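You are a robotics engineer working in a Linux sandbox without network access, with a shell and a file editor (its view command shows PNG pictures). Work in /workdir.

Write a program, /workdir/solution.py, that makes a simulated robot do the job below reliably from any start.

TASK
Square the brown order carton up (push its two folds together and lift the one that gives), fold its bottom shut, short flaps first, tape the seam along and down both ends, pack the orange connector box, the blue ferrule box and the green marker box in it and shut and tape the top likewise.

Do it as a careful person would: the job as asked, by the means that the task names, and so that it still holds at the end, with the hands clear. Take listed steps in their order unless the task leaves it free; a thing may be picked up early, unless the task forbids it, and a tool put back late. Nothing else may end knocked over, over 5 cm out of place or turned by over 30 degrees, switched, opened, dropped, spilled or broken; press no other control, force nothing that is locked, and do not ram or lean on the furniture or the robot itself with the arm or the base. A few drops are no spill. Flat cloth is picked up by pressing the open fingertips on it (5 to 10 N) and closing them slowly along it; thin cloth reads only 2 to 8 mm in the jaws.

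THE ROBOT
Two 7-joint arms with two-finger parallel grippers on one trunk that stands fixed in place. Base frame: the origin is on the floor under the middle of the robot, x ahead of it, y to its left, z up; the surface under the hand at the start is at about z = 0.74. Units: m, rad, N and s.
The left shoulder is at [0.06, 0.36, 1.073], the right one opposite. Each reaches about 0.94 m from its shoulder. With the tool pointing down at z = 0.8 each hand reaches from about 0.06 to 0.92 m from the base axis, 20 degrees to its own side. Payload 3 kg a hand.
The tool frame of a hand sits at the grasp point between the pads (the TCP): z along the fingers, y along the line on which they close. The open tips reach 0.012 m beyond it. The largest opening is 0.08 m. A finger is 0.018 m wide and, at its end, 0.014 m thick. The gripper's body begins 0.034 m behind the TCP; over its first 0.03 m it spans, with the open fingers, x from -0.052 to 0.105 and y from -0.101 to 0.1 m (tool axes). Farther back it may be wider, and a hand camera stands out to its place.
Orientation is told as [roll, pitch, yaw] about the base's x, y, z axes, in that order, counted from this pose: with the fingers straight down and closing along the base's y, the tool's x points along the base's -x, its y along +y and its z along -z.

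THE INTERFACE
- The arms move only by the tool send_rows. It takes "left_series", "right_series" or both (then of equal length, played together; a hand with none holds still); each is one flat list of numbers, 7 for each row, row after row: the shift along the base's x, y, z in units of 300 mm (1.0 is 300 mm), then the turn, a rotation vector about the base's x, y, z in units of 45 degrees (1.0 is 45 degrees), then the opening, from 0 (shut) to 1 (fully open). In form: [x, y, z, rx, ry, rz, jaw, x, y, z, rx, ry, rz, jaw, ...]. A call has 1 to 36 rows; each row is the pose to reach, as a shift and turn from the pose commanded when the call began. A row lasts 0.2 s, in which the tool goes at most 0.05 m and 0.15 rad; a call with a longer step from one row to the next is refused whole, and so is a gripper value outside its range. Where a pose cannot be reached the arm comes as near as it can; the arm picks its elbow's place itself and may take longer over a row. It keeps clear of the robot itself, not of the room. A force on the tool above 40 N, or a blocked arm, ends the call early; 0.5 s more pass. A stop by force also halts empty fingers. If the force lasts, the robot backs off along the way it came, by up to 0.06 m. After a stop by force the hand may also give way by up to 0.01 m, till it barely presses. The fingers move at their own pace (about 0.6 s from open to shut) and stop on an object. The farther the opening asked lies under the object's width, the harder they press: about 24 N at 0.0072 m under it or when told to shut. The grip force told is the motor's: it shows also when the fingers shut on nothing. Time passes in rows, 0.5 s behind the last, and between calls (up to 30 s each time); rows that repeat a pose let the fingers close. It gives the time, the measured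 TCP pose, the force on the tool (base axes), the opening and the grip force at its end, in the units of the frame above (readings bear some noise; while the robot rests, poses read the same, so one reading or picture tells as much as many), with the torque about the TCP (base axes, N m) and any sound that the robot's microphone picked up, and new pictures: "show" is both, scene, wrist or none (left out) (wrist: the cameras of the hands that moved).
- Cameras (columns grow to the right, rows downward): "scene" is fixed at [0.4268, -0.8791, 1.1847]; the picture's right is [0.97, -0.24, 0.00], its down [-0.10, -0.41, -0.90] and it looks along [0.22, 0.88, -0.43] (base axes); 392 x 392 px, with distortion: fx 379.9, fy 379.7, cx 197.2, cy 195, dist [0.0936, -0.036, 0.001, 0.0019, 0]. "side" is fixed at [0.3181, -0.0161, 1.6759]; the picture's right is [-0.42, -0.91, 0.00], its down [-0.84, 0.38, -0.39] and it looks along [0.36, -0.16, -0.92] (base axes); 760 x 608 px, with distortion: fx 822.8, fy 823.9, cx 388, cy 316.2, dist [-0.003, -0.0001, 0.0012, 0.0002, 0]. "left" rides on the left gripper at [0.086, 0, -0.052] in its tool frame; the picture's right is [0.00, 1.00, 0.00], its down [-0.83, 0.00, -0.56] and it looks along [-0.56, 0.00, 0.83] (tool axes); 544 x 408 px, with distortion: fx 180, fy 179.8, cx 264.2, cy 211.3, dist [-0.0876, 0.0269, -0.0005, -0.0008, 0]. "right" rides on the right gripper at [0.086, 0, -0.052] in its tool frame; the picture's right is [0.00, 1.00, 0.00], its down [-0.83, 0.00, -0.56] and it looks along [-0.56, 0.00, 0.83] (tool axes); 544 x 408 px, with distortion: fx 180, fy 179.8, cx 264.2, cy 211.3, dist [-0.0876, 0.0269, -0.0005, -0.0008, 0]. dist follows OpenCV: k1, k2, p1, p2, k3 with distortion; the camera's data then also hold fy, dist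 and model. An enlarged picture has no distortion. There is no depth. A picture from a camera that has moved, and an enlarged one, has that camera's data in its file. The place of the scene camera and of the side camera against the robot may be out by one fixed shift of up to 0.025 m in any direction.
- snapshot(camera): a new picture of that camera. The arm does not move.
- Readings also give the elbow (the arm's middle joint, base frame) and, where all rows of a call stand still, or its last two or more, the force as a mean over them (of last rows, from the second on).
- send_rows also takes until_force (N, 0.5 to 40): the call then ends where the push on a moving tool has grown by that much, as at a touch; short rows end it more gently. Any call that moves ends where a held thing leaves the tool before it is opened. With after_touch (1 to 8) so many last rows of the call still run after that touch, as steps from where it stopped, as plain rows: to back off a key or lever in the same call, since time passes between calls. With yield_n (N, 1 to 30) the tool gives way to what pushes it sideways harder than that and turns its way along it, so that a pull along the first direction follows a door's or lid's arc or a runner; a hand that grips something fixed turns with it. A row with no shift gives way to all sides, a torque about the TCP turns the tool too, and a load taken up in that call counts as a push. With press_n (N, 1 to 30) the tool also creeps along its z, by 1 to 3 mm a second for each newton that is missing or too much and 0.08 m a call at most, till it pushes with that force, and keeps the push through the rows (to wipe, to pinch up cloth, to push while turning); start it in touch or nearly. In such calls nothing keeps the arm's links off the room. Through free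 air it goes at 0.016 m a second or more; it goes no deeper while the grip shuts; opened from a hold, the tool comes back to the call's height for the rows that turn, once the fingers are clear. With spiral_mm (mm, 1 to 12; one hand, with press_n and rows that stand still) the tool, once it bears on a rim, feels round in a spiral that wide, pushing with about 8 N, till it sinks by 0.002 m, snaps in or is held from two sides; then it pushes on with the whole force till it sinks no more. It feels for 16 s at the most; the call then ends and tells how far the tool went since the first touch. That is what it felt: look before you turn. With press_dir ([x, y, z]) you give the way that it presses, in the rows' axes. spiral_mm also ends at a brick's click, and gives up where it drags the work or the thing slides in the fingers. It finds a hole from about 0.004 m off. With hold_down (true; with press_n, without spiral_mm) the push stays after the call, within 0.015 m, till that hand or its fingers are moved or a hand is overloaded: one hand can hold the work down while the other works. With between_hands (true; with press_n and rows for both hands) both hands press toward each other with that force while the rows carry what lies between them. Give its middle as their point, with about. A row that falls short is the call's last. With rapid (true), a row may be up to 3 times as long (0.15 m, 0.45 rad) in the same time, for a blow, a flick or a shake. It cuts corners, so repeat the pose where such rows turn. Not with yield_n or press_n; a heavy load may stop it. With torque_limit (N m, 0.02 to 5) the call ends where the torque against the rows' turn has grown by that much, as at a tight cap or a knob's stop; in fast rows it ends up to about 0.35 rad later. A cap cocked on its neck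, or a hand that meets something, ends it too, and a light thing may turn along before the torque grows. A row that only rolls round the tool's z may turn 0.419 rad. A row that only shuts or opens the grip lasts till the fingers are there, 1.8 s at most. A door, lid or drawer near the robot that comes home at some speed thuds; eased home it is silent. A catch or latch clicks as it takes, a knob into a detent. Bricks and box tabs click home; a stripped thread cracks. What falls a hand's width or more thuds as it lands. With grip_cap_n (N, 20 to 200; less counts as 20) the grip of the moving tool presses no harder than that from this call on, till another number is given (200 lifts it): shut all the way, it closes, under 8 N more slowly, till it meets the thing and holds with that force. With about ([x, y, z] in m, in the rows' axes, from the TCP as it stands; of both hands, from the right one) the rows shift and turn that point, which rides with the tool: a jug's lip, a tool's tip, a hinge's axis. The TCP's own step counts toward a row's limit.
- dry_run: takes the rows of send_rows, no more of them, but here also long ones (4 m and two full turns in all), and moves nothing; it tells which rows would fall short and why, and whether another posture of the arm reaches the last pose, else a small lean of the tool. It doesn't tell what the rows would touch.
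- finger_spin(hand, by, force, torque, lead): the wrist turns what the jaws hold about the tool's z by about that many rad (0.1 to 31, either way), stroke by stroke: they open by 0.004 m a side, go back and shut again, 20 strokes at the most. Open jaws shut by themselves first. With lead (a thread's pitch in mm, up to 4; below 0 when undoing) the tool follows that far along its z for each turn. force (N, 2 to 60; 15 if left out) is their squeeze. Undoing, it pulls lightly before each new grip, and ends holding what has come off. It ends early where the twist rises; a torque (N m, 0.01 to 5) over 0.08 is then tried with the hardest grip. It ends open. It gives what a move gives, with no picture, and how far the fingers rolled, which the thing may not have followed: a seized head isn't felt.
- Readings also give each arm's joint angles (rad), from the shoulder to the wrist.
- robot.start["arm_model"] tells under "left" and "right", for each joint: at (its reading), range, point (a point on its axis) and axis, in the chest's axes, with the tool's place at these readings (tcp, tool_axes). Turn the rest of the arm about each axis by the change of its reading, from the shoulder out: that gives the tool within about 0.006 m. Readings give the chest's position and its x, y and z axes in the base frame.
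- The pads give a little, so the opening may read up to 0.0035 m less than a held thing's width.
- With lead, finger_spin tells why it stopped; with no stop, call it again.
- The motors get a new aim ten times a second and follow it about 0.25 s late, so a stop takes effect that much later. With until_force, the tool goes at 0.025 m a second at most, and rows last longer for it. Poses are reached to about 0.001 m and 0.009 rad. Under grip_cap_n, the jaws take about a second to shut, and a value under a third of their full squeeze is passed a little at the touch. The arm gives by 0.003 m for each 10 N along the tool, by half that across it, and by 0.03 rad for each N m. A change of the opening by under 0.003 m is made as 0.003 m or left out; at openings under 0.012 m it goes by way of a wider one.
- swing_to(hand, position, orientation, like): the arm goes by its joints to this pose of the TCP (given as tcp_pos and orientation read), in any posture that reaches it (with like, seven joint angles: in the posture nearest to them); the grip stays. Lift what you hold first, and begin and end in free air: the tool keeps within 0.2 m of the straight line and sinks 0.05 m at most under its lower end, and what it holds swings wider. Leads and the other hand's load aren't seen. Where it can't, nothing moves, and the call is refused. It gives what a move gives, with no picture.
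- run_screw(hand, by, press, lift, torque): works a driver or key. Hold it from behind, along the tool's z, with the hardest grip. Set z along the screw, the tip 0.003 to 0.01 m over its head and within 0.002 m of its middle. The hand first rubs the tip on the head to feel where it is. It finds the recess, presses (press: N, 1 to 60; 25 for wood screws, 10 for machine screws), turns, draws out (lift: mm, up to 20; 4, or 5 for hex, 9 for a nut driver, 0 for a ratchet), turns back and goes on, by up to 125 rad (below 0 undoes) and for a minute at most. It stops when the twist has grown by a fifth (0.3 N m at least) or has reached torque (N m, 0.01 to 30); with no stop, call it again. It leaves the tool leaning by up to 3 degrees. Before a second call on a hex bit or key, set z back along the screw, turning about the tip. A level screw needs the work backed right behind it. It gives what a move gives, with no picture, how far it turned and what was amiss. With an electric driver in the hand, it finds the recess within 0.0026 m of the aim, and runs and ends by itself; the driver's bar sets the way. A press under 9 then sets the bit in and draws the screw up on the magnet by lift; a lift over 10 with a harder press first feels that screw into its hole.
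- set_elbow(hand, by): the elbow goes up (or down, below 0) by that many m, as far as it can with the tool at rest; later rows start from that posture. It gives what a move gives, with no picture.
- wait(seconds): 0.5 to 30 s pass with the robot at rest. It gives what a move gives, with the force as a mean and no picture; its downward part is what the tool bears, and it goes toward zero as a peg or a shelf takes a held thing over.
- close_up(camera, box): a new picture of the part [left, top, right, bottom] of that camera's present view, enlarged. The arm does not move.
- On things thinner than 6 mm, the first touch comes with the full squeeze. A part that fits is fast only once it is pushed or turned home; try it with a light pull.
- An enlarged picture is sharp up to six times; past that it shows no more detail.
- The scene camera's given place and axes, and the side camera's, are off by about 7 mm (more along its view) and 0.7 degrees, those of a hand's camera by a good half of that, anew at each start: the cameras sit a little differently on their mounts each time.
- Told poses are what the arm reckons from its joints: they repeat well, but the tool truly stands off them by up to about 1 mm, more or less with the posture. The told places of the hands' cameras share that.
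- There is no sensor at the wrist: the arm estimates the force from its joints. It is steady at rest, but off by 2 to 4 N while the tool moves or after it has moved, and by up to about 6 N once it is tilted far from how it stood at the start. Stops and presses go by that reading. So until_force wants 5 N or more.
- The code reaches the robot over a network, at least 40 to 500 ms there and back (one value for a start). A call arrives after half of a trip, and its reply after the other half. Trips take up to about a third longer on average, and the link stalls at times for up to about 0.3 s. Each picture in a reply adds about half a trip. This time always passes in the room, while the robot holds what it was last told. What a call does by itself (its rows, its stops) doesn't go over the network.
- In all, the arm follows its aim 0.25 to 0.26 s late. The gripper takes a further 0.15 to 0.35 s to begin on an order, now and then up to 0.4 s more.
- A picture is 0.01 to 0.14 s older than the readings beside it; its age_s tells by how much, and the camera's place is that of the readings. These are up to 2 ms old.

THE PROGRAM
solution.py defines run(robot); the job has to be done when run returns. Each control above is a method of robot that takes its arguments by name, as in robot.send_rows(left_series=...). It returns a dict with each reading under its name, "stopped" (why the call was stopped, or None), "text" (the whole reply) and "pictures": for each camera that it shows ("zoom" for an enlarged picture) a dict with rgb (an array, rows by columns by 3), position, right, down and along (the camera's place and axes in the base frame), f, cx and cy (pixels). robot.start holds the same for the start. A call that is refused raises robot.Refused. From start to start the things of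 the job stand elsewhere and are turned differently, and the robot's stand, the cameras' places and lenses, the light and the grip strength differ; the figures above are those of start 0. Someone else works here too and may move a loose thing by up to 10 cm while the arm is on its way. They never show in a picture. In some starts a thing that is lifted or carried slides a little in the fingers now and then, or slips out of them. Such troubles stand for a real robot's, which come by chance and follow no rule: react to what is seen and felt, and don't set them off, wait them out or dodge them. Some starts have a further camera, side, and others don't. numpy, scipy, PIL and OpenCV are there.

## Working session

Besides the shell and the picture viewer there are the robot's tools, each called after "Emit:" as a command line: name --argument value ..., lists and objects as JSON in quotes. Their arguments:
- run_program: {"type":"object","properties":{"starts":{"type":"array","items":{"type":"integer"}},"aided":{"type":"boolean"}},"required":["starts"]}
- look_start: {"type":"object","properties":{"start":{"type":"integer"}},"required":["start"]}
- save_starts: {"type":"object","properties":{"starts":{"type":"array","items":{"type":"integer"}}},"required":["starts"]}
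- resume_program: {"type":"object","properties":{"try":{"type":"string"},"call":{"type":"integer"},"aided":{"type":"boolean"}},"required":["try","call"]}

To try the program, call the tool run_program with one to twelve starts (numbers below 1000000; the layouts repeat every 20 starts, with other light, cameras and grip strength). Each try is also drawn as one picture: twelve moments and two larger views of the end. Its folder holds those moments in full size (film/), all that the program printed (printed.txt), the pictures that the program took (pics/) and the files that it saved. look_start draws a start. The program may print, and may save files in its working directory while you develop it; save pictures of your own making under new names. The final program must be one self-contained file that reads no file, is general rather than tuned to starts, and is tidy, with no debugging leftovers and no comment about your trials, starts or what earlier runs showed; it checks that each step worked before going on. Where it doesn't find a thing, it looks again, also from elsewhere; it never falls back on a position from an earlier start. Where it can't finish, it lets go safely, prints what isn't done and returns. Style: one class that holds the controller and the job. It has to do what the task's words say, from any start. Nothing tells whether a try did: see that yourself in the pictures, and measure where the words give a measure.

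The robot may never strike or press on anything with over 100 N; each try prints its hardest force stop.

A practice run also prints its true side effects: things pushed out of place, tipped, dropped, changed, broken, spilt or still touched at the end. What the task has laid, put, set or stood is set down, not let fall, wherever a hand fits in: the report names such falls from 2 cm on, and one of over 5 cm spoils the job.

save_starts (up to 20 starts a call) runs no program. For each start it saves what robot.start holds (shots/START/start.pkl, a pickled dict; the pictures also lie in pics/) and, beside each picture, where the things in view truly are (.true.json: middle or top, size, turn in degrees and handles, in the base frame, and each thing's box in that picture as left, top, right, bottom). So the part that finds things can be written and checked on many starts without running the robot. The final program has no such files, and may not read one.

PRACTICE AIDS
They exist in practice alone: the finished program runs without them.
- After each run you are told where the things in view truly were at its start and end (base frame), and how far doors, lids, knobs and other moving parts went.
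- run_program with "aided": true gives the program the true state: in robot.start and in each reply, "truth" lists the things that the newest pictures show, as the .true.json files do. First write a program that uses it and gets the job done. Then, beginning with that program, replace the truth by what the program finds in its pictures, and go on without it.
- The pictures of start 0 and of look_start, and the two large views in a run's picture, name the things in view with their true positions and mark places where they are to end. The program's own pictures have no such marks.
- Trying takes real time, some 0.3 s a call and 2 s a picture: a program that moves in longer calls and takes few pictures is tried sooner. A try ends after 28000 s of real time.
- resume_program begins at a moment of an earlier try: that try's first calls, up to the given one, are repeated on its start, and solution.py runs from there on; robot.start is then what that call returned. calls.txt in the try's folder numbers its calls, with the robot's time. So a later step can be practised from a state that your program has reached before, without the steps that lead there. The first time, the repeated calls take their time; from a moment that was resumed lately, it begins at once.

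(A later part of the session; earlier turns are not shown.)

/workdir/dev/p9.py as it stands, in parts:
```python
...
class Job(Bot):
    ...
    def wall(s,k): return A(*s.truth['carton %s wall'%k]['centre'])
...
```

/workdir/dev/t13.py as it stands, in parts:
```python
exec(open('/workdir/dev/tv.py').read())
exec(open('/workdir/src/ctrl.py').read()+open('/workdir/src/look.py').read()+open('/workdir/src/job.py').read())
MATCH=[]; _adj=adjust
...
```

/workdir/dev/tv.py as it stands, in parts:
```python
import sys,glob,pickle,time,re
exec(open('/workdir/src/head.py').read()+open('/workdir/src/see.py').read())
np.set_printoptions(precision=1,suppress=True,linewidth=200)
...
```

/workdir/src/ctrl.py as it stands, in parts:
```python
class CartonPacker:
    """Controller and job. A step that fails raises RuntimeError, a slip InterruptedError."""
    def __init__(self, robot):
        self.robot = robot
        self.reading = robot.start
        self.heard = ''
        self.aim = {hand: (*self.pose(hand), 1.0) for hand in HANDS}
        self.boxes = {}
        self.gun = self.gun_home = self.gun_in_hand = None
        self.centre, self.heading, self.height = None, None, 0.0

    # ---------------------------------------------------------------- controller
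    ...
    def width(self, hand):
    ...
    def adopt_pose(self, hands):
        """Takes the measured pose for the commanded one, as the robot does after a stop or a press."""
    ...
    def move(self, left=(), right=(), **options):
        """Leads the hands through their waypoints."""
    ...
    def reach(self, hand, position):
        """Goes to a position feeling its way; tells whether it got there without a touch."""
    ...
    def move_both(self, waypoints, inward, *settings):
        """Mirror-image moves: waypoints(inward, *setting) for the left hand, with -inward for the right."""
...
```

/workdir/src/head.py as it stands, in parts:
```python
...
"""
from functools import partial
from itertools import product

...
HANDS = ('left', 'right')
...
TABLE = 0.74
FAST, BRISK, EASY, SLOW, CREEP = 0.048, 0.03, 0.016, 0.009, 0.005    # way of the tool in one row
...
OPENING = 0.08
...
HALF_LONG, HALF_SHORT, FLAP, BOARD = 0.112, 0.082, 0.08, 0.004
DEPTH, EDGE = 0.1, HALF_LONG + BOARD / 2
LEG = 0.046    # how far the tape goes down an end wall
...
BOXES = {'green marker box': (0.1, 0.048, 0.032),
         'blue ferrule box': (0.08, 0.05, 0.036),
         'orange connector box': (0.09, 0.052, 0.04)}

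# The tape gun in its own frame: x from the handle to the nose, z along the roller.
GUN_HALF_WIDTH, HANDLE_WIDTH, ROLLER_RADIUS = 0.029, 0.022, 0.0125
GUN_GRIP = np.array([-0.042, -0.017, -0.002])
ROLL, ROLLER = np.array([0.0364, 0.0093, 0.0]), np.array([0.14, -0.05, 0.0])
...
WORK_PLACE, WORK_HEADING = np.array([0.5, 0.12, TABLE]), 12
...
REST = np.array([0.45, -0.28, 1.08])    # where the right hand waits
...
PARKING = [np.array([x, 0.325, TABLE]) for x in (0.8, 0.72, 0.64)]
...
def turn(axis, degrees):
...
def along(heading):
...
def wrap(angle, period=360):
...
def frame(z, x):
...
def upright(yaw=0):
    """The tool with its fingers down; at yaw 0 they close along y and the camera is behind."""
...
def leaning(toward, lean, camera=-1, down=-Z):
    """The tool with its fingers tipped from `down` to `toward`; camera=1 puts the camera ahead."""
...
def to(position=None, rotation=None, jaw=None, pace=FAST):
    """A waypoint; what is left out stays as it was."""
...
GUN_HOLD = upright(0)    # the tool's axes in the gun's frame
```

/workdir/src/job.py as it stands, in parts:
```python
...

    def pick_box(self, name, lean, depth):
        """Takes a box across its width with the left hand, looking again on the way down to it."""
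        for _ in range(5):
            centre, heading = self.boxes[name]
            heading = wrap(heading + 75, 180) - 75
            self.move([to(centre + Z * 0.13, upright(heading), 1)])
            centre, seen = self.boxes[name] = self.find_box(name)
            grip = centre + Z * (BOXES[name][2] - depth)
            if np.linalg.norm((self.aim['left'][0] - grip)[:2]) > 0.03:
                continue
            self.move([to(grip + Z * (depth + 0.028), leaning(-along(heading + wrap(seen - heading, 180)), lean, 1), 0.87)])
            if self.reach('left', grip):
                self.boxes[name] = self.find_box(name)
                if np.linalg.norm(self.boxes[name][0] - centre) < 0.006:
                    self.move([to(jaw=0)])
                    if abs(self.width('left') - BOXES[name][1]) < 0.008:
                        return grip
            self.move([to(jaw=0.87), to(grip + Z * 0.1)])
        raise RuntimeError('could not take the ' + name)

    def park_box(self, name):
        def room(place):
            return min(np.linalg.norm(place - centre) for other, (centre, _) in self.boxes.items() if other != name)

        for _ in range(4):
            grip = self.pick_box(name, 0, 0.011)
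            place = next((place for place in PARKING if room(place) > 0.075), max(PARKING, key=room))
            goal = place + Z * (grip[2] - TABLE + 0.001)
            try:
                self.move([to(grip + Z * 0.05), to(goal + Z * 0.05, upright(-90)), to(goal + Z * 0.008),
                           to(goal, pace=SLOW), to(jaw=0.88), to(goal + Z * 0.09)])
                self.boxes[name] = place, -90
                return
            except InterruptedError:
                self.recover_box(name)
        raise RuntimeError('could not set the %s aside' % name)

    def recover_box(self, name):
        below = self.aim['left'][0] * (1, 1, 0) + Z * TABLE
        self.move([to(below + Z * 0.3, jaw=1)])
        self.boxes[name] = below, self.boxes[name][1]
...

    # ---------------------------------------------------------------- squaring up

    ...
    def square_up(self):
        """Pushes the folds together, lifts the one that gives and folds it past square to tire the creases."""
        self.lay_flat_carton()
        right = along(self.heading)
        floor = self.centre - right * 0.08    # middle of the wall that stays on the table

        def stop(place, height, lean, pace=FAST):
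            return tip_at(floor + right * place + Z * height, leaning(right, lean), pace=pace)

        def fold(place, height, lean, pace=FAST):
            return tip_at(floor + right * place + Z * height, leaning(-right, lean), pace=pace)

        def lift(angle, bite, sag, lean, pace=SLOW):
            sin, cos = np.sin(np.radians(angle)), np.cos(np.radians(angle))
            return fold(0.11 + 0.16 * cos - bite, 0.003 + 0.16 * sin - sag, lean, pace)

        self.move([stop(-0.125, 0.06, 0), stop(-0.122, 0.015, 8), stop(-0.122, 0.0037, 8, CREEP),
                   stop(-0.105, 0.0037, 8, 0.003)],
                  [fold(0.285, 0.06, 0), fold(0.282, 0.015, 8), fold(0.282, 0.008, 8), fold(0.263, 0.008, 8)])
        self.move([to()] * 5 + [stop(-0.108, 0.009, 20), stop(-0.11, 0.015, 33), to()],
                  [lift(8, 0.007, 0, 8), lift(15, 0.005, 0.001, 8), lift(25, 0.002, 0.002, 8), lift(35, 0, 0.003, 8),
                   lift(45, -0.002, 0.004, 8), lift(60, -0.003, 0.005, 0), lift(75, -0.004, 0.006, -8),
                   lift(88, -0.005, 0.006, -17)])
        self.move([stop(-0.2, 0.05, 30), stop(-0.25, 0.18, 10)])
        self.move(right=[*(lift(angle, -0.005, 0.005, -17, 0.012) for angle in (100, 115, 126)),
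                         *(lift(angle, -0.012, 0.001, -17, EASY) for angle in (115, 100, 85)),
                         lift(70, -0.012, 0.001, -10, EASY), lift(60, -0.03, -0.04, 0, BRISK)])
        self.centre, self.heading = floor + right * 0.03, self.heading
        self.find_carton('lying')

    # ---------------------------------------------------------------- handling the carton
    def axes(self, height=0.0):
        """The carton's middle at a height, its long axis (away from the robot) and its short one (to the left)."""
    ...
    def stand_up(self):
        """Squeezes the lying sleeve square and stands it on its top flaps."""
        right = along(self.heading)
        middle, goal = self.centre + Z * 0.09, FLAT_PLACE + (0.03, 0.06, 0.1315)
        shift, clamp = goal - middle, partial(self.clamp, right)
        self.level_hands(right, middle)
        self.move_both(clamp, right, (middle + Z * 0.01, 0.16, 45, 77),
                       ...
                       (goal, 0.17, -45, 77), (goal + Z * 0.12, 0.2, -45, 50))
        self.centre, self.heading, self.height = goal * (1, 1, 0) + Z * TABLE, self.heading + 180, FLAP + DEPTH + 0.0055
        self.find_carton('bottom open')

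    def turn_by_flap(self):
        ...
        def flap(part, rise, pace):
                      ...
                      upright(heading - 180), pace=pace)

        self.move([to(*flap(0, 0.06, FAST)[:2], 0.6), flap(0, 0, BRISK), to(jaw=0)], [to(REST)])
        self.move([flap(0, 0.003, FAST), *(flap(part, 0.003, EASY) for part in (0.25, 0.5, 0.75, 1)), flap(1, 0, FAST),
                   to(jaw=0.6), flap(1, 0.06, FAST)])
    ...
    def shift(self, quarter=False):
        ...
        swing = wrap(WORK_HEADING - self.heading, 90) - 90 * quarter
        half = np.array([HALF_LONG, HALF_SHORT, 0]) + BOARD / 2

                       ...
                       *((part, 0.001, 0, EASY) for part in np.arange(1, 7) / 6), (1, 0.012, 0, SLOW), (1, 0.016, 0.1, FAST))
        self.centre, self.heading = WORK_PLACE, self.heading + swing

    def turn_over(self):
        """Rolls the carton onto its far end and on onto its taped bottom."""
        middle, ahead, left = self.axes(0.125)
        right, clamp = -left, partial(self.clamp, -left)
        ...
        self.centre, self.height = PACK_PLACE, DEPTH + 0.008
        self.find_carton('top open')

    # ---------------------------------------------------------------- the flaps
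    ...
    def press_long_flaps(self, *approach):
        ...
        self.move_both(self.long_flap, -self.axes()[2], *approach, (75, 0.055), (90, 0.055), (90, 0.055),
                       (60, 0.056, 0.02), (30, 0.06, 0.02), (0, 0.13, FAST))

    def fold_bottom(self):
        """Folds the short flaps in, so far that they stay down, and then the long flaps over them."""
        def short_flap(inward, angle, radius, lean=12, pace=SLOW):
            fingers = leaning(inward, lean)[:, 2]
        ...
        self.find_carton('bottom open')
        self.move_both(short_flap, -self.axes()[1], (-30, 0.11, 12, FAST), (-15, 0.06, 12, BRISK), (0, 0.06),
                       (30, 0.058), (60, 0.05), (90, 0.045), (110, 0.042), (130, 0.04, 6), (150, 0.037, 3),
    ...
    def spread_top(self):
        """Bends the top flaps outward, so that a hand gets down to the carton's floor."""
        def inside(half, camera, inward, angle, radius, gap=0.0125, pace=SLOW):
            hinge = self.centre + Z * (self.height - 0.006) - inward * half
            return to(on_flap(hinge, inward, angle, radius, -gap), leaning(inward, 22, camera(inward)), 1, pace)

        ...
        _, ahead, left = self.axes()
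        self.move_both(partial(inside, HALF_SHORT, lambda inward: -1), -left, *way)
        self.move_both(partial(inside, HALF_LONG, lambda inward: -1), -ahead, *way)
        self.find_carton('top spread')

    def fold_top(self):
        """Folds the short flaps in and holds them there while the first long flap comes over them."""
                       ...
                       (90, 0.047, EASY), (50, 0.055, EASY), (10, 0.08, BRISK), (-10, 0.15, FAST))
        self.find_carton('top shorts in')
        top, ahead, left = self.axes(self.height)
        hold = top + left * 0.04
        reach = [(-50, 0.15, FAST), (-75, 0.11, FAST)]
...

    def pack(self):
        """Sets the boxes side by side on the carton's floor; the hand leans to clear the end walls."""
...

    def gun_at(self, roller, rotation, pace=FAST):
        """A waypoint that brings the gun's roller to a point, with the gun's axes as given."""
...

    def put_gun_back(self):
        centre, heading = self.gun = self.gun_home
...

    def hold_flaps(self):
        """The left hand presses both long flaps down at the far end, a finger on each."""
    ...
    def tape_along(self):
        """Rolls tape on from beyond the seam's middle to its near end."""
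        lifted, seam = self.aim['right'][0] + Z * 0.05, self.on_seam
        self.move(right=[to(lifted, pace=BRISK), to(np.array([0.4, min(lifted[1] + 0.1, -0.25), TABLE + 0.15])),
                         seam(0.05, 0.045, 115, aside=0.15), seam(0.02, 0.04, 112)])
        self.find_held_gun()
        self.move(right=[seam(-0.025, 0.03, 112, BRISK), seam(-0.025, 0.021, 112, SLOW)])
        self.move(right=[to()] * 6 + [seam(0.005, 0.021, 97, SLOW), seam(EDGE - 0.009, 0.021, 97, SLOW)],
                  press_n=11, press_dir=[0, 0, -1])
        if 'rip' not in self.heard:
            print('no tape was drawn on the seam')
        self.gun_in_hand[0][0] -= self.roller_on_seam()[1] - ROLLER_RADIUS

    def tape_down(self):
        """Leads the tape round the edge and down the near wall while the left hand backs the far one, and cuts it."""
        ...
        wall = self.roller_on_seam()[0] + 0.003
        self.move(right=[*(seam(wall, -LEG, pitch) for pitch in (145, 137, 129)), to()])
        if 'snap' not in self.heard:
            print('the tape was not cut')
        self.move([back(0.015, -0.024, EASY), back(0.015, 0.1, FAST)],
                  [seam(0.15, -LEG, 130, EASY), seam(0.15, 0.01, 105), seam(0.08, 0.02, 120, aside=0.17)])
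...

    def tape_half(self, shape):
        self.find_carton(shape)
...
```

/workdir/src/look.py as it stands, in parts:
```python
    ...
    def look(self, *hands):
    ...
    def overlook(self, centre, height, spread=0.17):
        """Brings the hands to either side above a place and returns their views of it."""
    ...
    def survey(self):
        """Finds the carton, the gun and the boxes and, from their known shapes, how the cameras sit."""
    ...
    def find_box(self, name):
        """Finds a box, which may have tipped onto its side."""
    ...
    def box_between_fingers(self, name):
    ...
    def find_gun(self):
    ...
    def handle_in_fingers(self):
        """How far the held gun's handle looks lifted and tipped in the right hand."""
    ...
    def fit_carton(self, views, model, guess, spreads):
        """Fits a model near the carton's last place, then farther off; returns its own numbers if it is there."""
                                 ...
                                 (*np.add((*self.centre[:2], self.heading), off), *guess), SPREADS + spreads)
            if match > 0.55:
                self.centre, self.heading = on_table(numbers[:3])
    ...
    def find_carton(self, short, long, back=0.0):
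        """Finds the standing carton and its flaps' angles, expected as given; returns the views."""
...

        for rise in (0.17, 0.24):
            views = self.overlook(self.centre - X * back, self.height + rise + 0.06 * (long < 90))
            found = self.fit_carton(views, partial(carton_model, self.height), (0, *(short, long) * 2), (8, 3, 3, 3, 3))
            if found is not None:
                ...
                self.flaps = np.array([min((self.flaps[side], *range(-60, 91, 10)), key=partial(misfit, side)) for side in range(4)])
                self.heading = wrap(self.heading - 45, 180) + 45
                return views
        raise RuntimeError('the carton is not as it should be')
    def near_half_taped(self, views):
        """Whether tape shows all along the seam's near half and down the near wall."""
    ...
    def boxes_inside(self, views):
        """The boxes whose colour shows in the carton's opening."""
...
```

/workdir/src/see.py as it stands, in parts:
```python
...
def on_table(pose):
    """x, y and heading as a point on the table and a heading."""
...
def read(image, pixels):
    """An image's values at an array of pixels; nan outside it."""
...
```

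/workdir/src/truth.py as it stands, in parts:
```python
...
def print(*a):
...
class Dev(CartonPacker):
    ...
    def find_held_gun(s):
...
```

```bash
cd /workdir && mkdir -p dev/old && cp src/*.py dev/old/ && python - <<'E'
s=open('src/job.py').read()
def sub(a,b,new):
    global s
    i=s.index(a); j=s.index(b,i) if b else len(s); s=s[:i]+new+s[j:]
def rep(a,b):
    global s
    assert s.count(a)==1,a; s=s.replace(a,b)
sub("    def pick_box","    # ---------------------------------------------------------------- squaring",'''    def pick_box(self, name, lean, depth):
        """Takes a box across its width with the left hand, looking again on the way down to it."""
        for attempt in range(6):
            centre, heading = self.boxes[name]
            heading = wrap(heading + 75, 180) - 75
            self.move([to(centre + Z * max(0.13, self.aim['left'][0][2] - TABLE), upright(heading), 1), to(centre + Z * 0.13)])
            self.find_box(name)
            (centre, seen), (_, width, height) = self.boxes[name], self.sizes[name]
            grip, jaw = centre + Z * (height - depth), (width + (0.019 if attempt < 3 else 0.009)) / OPENING
            if np.linalg.norm(self.aim['left'][0] - centre - Z * 0.13) > 0.03:
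                continue
            self.move([to(grip + Z * (depth + 0.028), leaning(-along(heading + wrap(seen - heading, 180)), lean, 1), jaw)])
            if self.reach('left', grip) and self.box_between_fingers(name):
                self.move([to(jaw=0)])
                if abs(self.width('left') - width) < 0.008:
                    return grip
            self.move([to(jaw=jaw), to(grip + Z * 0.1)])
        raise RuntimeError('could not take the ' + name)

    def carry_box(self, name, path):
        """Leads the held box along a path and tells whether it stayed in the hand; if not, finds it."""
        try:
            self.move(path)
            return True
        except InterruptedError:
            below = self.aim['left'][0] * (1, 1, 0) + Z * TABLE
            self.move([to(below + Z * 0.3, jaw=1)])
            self.boxes[name] = below, self.boxes[name][1]
            self.find_box(name)
            return False

    def park_box(self, name):
        def room(place):
            return min(np.linalg.norm(place - centre) for other, (centre, _) in self.boxes.items() if other != name)

        grip = self.pick_box(name, 0, 0.011)
        place = next((place for place in PARKING if room(place) > 0.075), max(PARKING, key=room))
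        goal = place + Z * (grip[2] - TABLE + 0.001)
        self.boxes[name] = place, -90
        return self.carry_box(name, [to(grip + Z * 0.05), to(goal + Z * 0.05, upright(-90)), to(goal + Z * 0.008),
                                     to(goal, pace=SLOW), to(jaw=0.88), to(goal + Z * 0.09)])

    def clear_work_place(self):
        for name in sorted(BOXES, key=lambda name: np.linalg.norm(self.boxes[name][0] - PARKING[1])):
            self.repeat(partial(self.park_box, name), 'could not set the %s aside' % name)

''')
rep('''        self.centre, self.heading = floor + right * 0.03, self.heading
        self.find_carton('lying')
''','''        self.centre = floor + right * 0.01
        found = self.fit_carton(self.overlook(self.centre, 0.33), sleeve_model, (60,), (15,))
        return found is not None and found[0] > 45
''')
rep('''        self.centre, self.heading, self.height = goal * (1, 1, 0) + Z * TABLE, self.heading + 180, FLAP + DEPTH + 0.0055
        self.find_carton('bottom open')
''','''        self.centre, self.heading = on_table((*goal[:2], self.heading + 180))
        self.height = FLAP + DEPTH + 0.0055
        self.find_carton(0, 0)
''')
sub("        self.move([flap(0, 0.003, FAST)","        half = np.array",'''        turned = self.width('left') > 0.001
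        with suppress(InterruptedError):
            if turned:
                self.move([flap(0, 0.003, FAST), *(flap(part, 0.003, EASY) for part in (0.25, 0.5, 0.75, 1)), flap(1, 0, FAST)])
        self.move([to(jaw=0.6), to(self.aim['left'][0] + Z * 0.06)])
        if turned:
            position, rotation, _ = self.aim['left']
            self.heading = np.degrees(np.arctan2(rotation[1, 0], rotation[0, 0]))
            self.centre = position * (1, 1, 0) + Z * TABLE - along(self.heading + 90) * HALF_SHORT
        self.find_carton(0, 0)
        return np.linalg.norm(self.centre - WORK_PLACE) < 0.035 and abs(self.heading - WORK_HEADING) < 12

    def shift(self):
        """Cages two opposite corners in the open fingers and slides the carton toward the work place and heading."""
        swing = WORK_HEADING - self.heading
        if np.linalg.norm(self.centre - WORK_PLACE) < 0.02 and abs(swing) < 7:
            return True
        swing /= 1 + abs(swing) // 105
''')
rep('''        self.centre, self.heading = WORK_PLACE, self.heading + swing

    def turn_over''','''        self.centre, self.heading = WORK_PLACE, self.heading + swing
        self.find_carton(*self.flaps[:2])
        return False

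    def turn_over''')
rep("        self.find_carton('top open')\n","        self.find_carton(0, 0)\n")
rep("        self.find_carton('bottom open')\n        self.move_both(short_flap","        self.move_both(short_flap")
rep('''                       (60, 0.056, 0.02), (30, 0.06, 0.02), (0, 0.13, FAST))
''','''                       (60, 0.056, 0.02), (30, 0.06, 0.02), (0, 0.13, FAST))
        self.find_carton(90, 43)
        if min(self.flaps[::2]) < 50 or min(self.flaps[1::2]) < 20:
            raise RuntimeError('the flaps do not stay folded')
''')
rep('''        def inside(half, camera, inward, angle, radius, gap=0.0125, pace=SLOW):''','''        def inside(half, inward, angle, radius, gap=0.0125, pace=SLOW):''')
rep("leaning(inward, 22, camera(inward))","leaning(inward, 22)")
rep("partial(inside, HALF_SHORT, lambda inward: -1)","partial(inside, HALF_SHORT)")
rep('''partial(inside, HALF_LONG, lambda inward: -1), -ahead, *way)
        self.find_carton('top spread')
''','''partial(inside, HALF_LONG), -ahead, *way)
        self.find_carton(-44, -44)
        return max(self.flaps) < -25
''')
rep('''        self.find_carton('top spread')
        top, ahead, left = self.axes(self.height)
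        self.move_both(short_flap, -ahead, (-35''','''        self.move_both(short_flap, -self.axes()[1], (-35''')
rep('''        self.find_carton('top shorts in')
        top, ahead, left = self.axes(self.height)
''','''        self.find_carton(56, -44)
        if min(self.flaps[::2]) < 30:
            raise RuntimeError('the short flaps do not stay folded')
        top, _, left = self.axes(self.height)
''')
sub("    def pack(self)","    def gun_at",'''    def pack_box(self, name, lean, place, height):
        """Sets a box on the carton's floor; the hand leans to clear the end walls."""
        floor, ahead, left = self.axes()
        offset = self.boxes[name][0] - floor
        if abs(offset @ ahead) < HALF_LONG and abs(offset @ left) < HALF_SHORT:
            print('the %s slipped out of the fingers into the carton' % name)
            return True
        grip = self.pick_box(name, 17, 0.002)
        goal = floor + ahead * place + left * 0.005 + Z * (height + self.sizes[name][2] - BOXES[name][2])
        hold = turn(left, -lean) @ leaning(left, 17, 1)
        return self.carry_box(name, [
            to(grip + Z * 0.05), to(grip * (1, 1, 0) + Z * (TABLE + 0.21)), to(goal + Z * 0.16, hold), to(goal + Z * 0.03),
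            to(goal + Z * 0.01, pace=SLOW), to(goal, pace=CREEP), *[to(jaw=self.sizes[name][1] / OPENING + 0.11)] * 5,
            to(goal - hold[:, 2] * 0.02, pace=EASY), to(goal + Z * 0.2)])

    def pack(self):
        self.repeat(self.spread_top, 'the top flaps do not stay spread')
        self.move(right=[to(REST, upright())])
        for name, *setting in PACKING:
            self.repeat(partial(self.pack_box, name, *setting), 'could not pack the ' + name)
        missing = set(BOXES) - self.boxes_inside(self.find_carton(-44, -44))
        if missing:
            raise RuntimeError('not in the carton: ' + ', '.join(missing))

    # ---------------------------------------------------------------- the tape gun

    def over_gun(self):
        """Looks at the gun from above its handle; tells whether the hand is over it."""
        centre, heading = self.gun
        self.move(right=[to(centre + turn(Z, heading) @ GUN_GRIP + Z * 0.2, upright(heading), 1)])
        self.find_gun()
        return np.linalg.norm(self.gun[0] - centre) < 0.03 and abs(wrap(self.gun[1] - heading)) < 30

    def take_gun(self):
        """Takes the gun by its handle with the right hand; tells whether it has it."""
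        if not self.over_gun():
            return False
        (centre, heading), side = self.gun, self.gun_side
        grip = centre + turn(Z, heading) @ (GUN_GRIP * (1, side, 1)) + Z * GUN_HALF_WIDTH
        self.move(right=[to(grip + Z * 0.055, upright(heading), 0.6)])
        if self.reach('right', grip):
            self.move(right=[to(jaw=0)])
            if abs(self.width('right') - HANDLE_WIDTH) < 0.004:
                self.gun_home = self.gun_home or self.gun
                self.gun_in_hand = GUN_GRIP * (1, 1, side), turn(X, 90 - 90 * side) @ GUN_HOLD
                return True
        self.move(right=[to(jaw=0.6), to(grip + Z * 0.1)])
        return False

''')
sub("    def put_gun_back","    def hold_flaps",'''    def lay_gun_down(self, hand, centre, heading):
        rotation = turn(Z, heading)
        roller = centre + rotation @ ROLLER + Z * GUN_HALF_WIDTH
        self.move(**{hand: [self.gun_at(roller + (-0.06, 0, 0.1), rotation), self.gun_at(roller + Z * 0.03, rotation),
                            self.gun_at(roller + Z * 0.002, rotation, 0.012), to(jaw=0.6), self.gun_at(roller + Z * 0.12, rotation)]})
        self.gun = centre, heading

    def turn_gun_over(self):
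        """Passes the gun, held from its wrong face, to the left hand, which lays it down the right way up."""
        hanging, roller = frame(Y, -Z), np.array([0.42, -0.12, 0.92])
        self.move(right=[self.gun_at(roller - Y * 0.08, hanging), self.gun_at(roller, hanging)])
        self.gun_in_hand = GUN_GRIP - X * 0.033, GUN_HOLD
        grip, rotation, *_ = self.gun_at(roller, hanging)
        self.move([to(grip + (0, 0.25, 0.05), rotation, 0.8), to(grip + Y * 0.06), to(grip, pace=EASY), to(jaw=0)])
        if abs(self.width('left') - HANDLE_WIDTH) > 0.004:
            raise RuntimeError('could not pass the tape gun on')
        self.move(right=[*[to(jaw=0.8)] * 5, to(self.aim['right'][0] - Y * 0.1, pace=BRISK), to(REST + (-0.05, -0.25, 0), upright())])
        self.lay_gun_down('left', np.array([0.42, -0.24, TABLE]), -90)
        self.move([to(self.aim['left'][0] + Z * 0.22), to(REST * (1, -1, 1), upright())])

    def gun_is_home(self):
        """Tells whether the gun lies as it was found; if not, sets about bringing it there."""
        self.repeat(self.over_gun, 'the tape gun keeps moving')
        (centre, heading), home = self.gun, self.gun_home
        if self.gun_side > 0 and np.linalg.norm(centre - home[0]) < 0.025 and abs(wrap(heading - home[1])) < 15:
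            return True
        self.repeat(self.take_gun, 'could not take the tape gun')
        with self.minding_gun():
            self.move(right=[to(self.aim['right'][0] + Z * 0.08, pace=BRISK)])
            if self.gun_side > 0:
                self.lay_gun_down('right', *home)
            else:
                self.turn_gun_over()
        return False

    @contextmanager
    def minding_gun(self):
        """If the gun slips out of a hand, takes both hands clear and looks where it fell."""
        try:
            yield
        except InterruptedError:
            below = self.aim['right'][0] * (1, 1, 0) + Z * TABLE
            self.move([to(self.aim['left'][0] + Z * 0.12, jaw=1), to(REST * (1, -1, 1))],
                      [to(self.aim['right'][0] + (0, -0.08, 0.08), jaw=1), to(REST, upright())])
            self.gun = below, self.gun[1]
            self.find_gun()

    # ---------------------------------------------------------------- taping

''')
rep('''        lifted, seam = self.aim['right'][0] + Z * 0.05, self.on_seam
''','''        lifted, seam, at_first = self.aim['right'][0] + Z * 0.05, self.on_seam, self.handle_in_fingers()
''')
rep('''        self.find_held_gun()
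''','''        rise, tip = self.handle_in_fingers() - at_first
        self.gun_in_hand = GUN_GRIP - turn(Y, -tip) @ Z * rise, turn(Y, -tip) @ GUN_HOLD
''')
rep('''        if 'rip' not in self.heard:
            print('no tape was drawn on the seam')
''','')
rep('''        if 'rip' not in self.heard:
            print('no tape was drawn on the wall')
''','')
rep('''        self.move(right=[*(seam(wall, -LEG, pitch) for pitch in (145, 137, 129)), to()])
        if 'snap' not in self.heard:
            print('the tape was not cut')
''','''        for last in (129, 121, 113):
            self.move(right=[*(seam(wall, -LEG, last + more) for more in (16, 8, 0)), to()])
            if 'snap' in self.heard:
                break
''')
sub("    def tape_half",None,'''    def tape_near_half(self):
        """Lays one strip and puts the gun back; tells whether the strip shows on the seam and the wall."""
        self.repeat(self.shift, 'could not slide the carton into place', 6)
        self.move(right=[to(REST)])
        self.hold_flaps()
        self.repeat(self.take_gun, 'could not take the tape gun')
        with self.minding_gun():
            self.tape_along()
            self.tape_down()
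            self.lay_gun_down('right', *self.gun_home)
        self.repeat(self.gun_is_home, 'could not put the tape gun back', 5)
        self.move(right=[to(REST, upright())])
        return self.near_half_taped(self.find_carton(90, 90, back=0.08)[1:])

    def tape(self):
        """One strip toward each end, with a half turn of the carton between them; they overlap in the middle."""
        for half_turn in (0, 180):
            self.heading += half_turn
            self.repeat(self.tape_near_half, 'the tape does not stick', 3)

    # ---------------------------------------------------------------- the whole job

    @staticmethod
    def repeat(step, complaint, tries=4):
        """Repeats a step till it tells that it has worked."""
        if not any(step() for _ in range(tries)):
            raise RuntimeError(complaint)

    def erect(self):
        self.survey()
        self.clear_work_place()
        self.repeat(self.square_up, 'the carton does not open')
        self.stand_up()
        self.repeat(self.turn_by_flap, 'could not turn the carton to the work place')

    def let_go(self):
        """Sets down what the hands hold and takes them clear."""
        for hand in reversed(HANDS):
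            with suppress(*self.failures):
                self.adopt_pose([hand])
                if self.width(hand) > 0.015 and self.reading[hand + '_grasp_force'] > 10:
                    if hand == 'right':
                        self.move(right=[to(self.aim[hand][0] + Z * 0.05, pace=EASY)])
                        self.lay_gun_down(hand, *self.gun_home)
                    else:
                        self.reach(hand, self.aim[hand][0] * (1, 1, 0) + Z * (TABLE + 0.02))
            with suppress(*self.failures):
                position, rotation, _ = self.aim[hand]
                clear = position - rotation[:, 2] * 0.04
                self.move(**{hand: [*[to(jaw=1)] * 4, to(clear, pace=EASY), to(clear + Z * max(0.0, 1.1 - clear[2]), pace=BRISK)]})

    def run(self):
        steps = [('square the carton up', self.erect), ('fold the bottom', self.fold_bottom), ('tape the bottom', self.tape),
                 ('turn the carton over', self.turn_over), ('pack the boxes', self.pack),
                 ('fold the top', self.fold_top), ('tape the top', self.tape)]
        for index, (_, step) in enumerate(steps):
            try:
                step()
            except self.failures as trouble:
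                self.let_go()
                print('Stopped: %s. Not done: %s.' % (trouble, ', '.join(name for name, _ in steps[index:])))
                return
        print('The carton is packed and taped.')


def run(robot):
    CartonPacker(robot).run()
''')
open('src/job.py','w').write(s)
s=open('src/ctrl.py').read()
rep('''        self.boxes = {}
        self.gun = self.gun_home = self.gun_in_hand = None
        self.centre, self.heading, self.height = None, None, 0.0
''','''        self.failures = RuntimeError, InterruptedError, robot.Refused
        self.mounts = {hand: np.zeros(6) for hand in HANDS}
        self.boxes, self.sizes = {}, dict(BOXES)    # where each box is, and its size as it lies
        self.gun = self.gun_side = self.gun_home = self.gun_in_hand = None
        self.centre = self.heading = self.height = None    # of the carton
        self.flaps = np.zeros(4)
''')
open('src/ctrl.py','w').write(s)
s=open('src/head.py').read()
rep("from functools import partial\n","from contextlib import contextmanager, suppress\nfrom functools import partial\n")
rep("\n# The tape gun in its own",'''# In the order of packing: the hand's lean, the place along the carton and the hand's height at letting go.
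PACKING = (('green marker box', 30, 0.06, 0.049), ('blue ferrule box', -25, -0.05, 0.053),
           ('orange connector box', 0, 0.003, 0.054))

# The tape gun in its own''')
open('src/head.py','w').write(s)
s=open('src/look.py').read()
rep("if match > 0.55:","if match > 0.65:")
rep('''        for rise in (0.17, 0.24):
''','''        for rise, flaps in ((0.17, (short, long) * 2), (0.22, (short, long) * 2), (0.17, self.flaps)):
''')
rep("(0, *(short, long) * 2), (8","(0, *flaps), (8")
rep("                self.heading = wrap(self.heading - 45, 180) + 45\n","")
open('src/look.py','w').write(s)
E
cat dev/mock.py | head -70
```

```text
"""Kinematics-only stand-in: catches crashes, joint limits and near misses before a real try."""
import warnings; warnings.simplefilter("ignore")
import sys,os,json,glob,runpy,shutil,copy
sys.path.insert(0,'/workdir/dev')
from kin import *
TABLE=.74
LEAF={17:(.723,-.205,-90),9:(.777,-.247,-83),3:(.786,-.177,-101),16:(.8,-.28,-90),13:(.823,-.071,-95),10:(.857,-.126,-85)}
def leafd(P,L):
    Q=(P-A(L[0],L[1],TABLE))@rz(L[2]+90); x=np.abs(Q[:,0]); h=Q[:,2]
    t=np.clip(((x-.096)*-.096+h*.265)/(.096**2+.265**2),0,1); d=np.hypot(x-(.096-.096*t),h-.265*t)
    ins=(x<.096-.362*h); d=np.where(ins,-d,d); b=np.abs(Q[:,1])-.21
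    return np.where((d>0)&(b>0),np.hypot(d,b),np.maximum(d,b))
def spheres(h,q,gun):
    p,R,P,AX=ARM[h].fk(q); T=lambda *a:p+R@A(*a); g=lambda *a:p+R@R0@(A(*a)-A(-.042,-.017,0))
    S=[(P[3]+(P[4]-P[3])*t,.065,'fore') for t in(0,.3,.6)]+[(P[4],.06,'wr'),(P[4]+AX[5]*.07,.055,'wr+'),(P[4]-AX[5]*.07,.055,'wr-'),(T(0,0,-.26),.05,'l7'),(T(0,0,-.2),.05,'l7'),(T(0,0,-.14),.046,'fl')]
    S+=[(T(0,y,z),.024,'body') for y in(-.08,-.03,.03,.08) for z in(-.058,-.09)]+[(T(.1,0,-.062),.014,'cam'),(T(0,.047,0),.009,'tip'),(T(0,-.047,0),.009,'tip')]
    if gun: S+=[(g(.033,.01,0),.053,'roll'),(g(-.14,-.017,0),.02,'tail'),(g(-.1,-.017,0),.02,'tail'),(g(.14,-.05,0),.025,'nose'),(g(.14,0,0),.025,'nose')]
    return np.array([s[0] for s in S]),np.array([s[1] for s in S]),[s[2] for s in S]
ALL={}
class Refused(Exception): pass
class Mock:
    Refused=Refused
    def __init__(s,n):
        s.start=pickle.load(open('/workdir/shots/%d/start.pkl'%(n%20),'rb')); s.lay=n%20
        th={}
        for f in glob.glob('/workdir/shots/%d/pics/*.true.json'%(n%20)):
            for t in json.load(open(f))['things']: th[t['name']]=t
        s.start['truth']=list(th.values()); s.load(s.start); s.pics=s.start['pictures']; s.n=0
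    def load(s,r):
        s.r={k:copy.copy(v) for k,v in r.items() if k not in('pictures','truth')}
        s.q={h:np.array(r[h+'_joint angles']) for h in ARM}
        s.pose={h:(np.array(r[h+'_tcp_pos']),Rot.from_euler('xyz',r[h+'_orientation']).as_matrix()@R0) for h in ARM}
    def out(s,dt=0,pics={}):
        s.r['t']+=dt; s.r['text']='heard: rip snap'; s.r['stopped']=None; s.n+=1
        for h in ARM:
            p,R=s.pose[h]; s.r[h+'_tcp_pos']=list(p); s.r[h+'_orientation']=list(Rot.from_matrix(R@R0.T).as_euler('xyz')); s.r[h+'_joint angles']=list(s.q[h])
        return dict(s.r,pictures=pics)
    def label(s):
        f=sys._getframe(2); out=[]
        while f and len(out)<2:
            n=f.f_code.co_name
            if n not in('move','move_both','carry','send','run','call','<module>'): out.append(n)
            f=f.f_back
        return '<'.join(out)
    def send_rows(s,**kw):
        ser={h:np.array(kw[h+'_series']).reshape(-1,7) for h in ARM if h+'_series' in kw}; n=len(next(iter(ser.values())))
        assert n<=36,'too many rows'; base=dict(s.pose); W={}; lab=s.label()
        def bad(k,v,lim,*info):
            if v<lim and v<W.get(k,(9,))[0]: W[k]=(v,)+info
        for i in range(n):
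            for h,rows in ser.items():
                r=rows[i]; dR=Rot.from_rotvec(r[3:6]*np.pi/4).as_matrix(); p=base[h][0]+r[:3]*.3; R=dR@base[h][1]
                if 'about' in kw: M=base['right'][0]+kw['about']; p=M+r[:3]*.3+dR@(base[h][0]-M)
                assert np.linalg.norm(p-s.pose[h][0])<.0501 and np.linalg.norm(rv(R@s.pose[h][1].T))<.1501 and 0<=r[6]<=1,'row too long'
                s.q[h],e=ARM[h].ik(p,R,s.q[h],ns=.1); s.pose[h]=(p,R); s.r[h+"_grip_width"]=r[6]*.08 if r[6] else(.049 if h=='left' else .022)
                bad(h+' margin',ARM[h].margin(s.q[h]) if e<1e-3 else -e,.12,i,s.q[h].round(1),p.round(2))
            S={h:spheres(h,s.q[h],h=='right' and s.r['right_grip_width']==.022 and 'flat' not in lab) for h in ARM}
            for h in ser:
                P,r,nm=S[h]
                for k,L in LEAF.items():
                    if k==s.lay or not any(w in lab for w in('survey','flat','box','gun','clear')) and 'tape_' not in lab or ('tape_' in lab and P[-1,1]>-.1):
                        d=leafd(P,L)-r; bad(h+' leaf',d.min(),.025,i,k,nm[d.argmin()])
                d=np.where([k in('tip','roll','nose','tail') for k in nm],9,P[:,2]-r-TABLE); bad(h+' table',d.min(),.008,i,nm[d.argmin()])
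                d=np.hypot(P[:,0]+.05,P[:,1])-.025-r; bad(h+' mast',d.min(),.03,i,nm[d.argmin()])
                bad(h+' elbow',ARM[h].fk(s.q[h])[2][3][2]-1,.17,i,s.q[h].round(1))
            D=np.linalg.norm(S['left'][0][:,None]-S['right'][0][None],axis=2)-S['left'][1][:,None]-S['right'][1][None]; a,b=np.unravel_index(D.argmin(),D.shape)
            bad('spheres',D.min(),.03,i,S['left'][2][a],S['right'][2][b])
            g=gap(s.q['left'],s.q['right']); bad('arms',g[0],.03,i,*g[1:])
        for k,w in W.items():
            key=(lab.split('<')[0],k)
```

```bash
cd /workdir; ls; cat mk.sh mkt.sh; wc -l src/*.py; ls dev
```

```text
__pycache__
dev
lg
lgs
m.py
m_scene.png
m_side.png
mk.sh
mkt.sh
mont.py
pics
rect.py
runs
shots
solution.py
src
start0
summ.py
v.png
v2.png
vw
#!/bin/bash
# usage: [R="'012_start18',13"] mk.sh files...
cd /workdir; (cat "$@"; echo "RESUME=(${R})"; cat dev/replay.py) > solution.py; python3 -m py_compile solution.py
#!/bin/bash
cd /workdir; ./mk.sh src/head.py src/ctrl.py src/look0.py src/job.py src/truth.py "$@"
  112 src/ctrl.py
  100 src/head.py
  504 src/job.py
  127 src/look.py
   33 src/look0.py
  207 src/see.py
   80 src/truth.py
 1163 total
base.py
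cap.py
cap_038_start38.pkl
e1.py
e2.py
e2_keep.py
g1.py
ikfit.py
kin.py
lay.py
mock.py
old
p1.py
p10.py
p1t.py
p2.py
p3.py
p4.py
p5.py
p6.py
p7.py
p8.py
p9.py
ref.pkl
ref2.pkl
rep.py
replay.py
s0.py
s1.py
s2.py
s3.pkl
s3.py
s4.py
s5.py
s6.py
see_masks.py
slips.py
t1.py
t10.py
t11.py
t12.py
t13.py
t14.py
t2.py
t3.py
t4.py
t5.py
t6.py
t7.py
t8.py
t9.py
tv.py
vv.py
x1.py
x2.py
```

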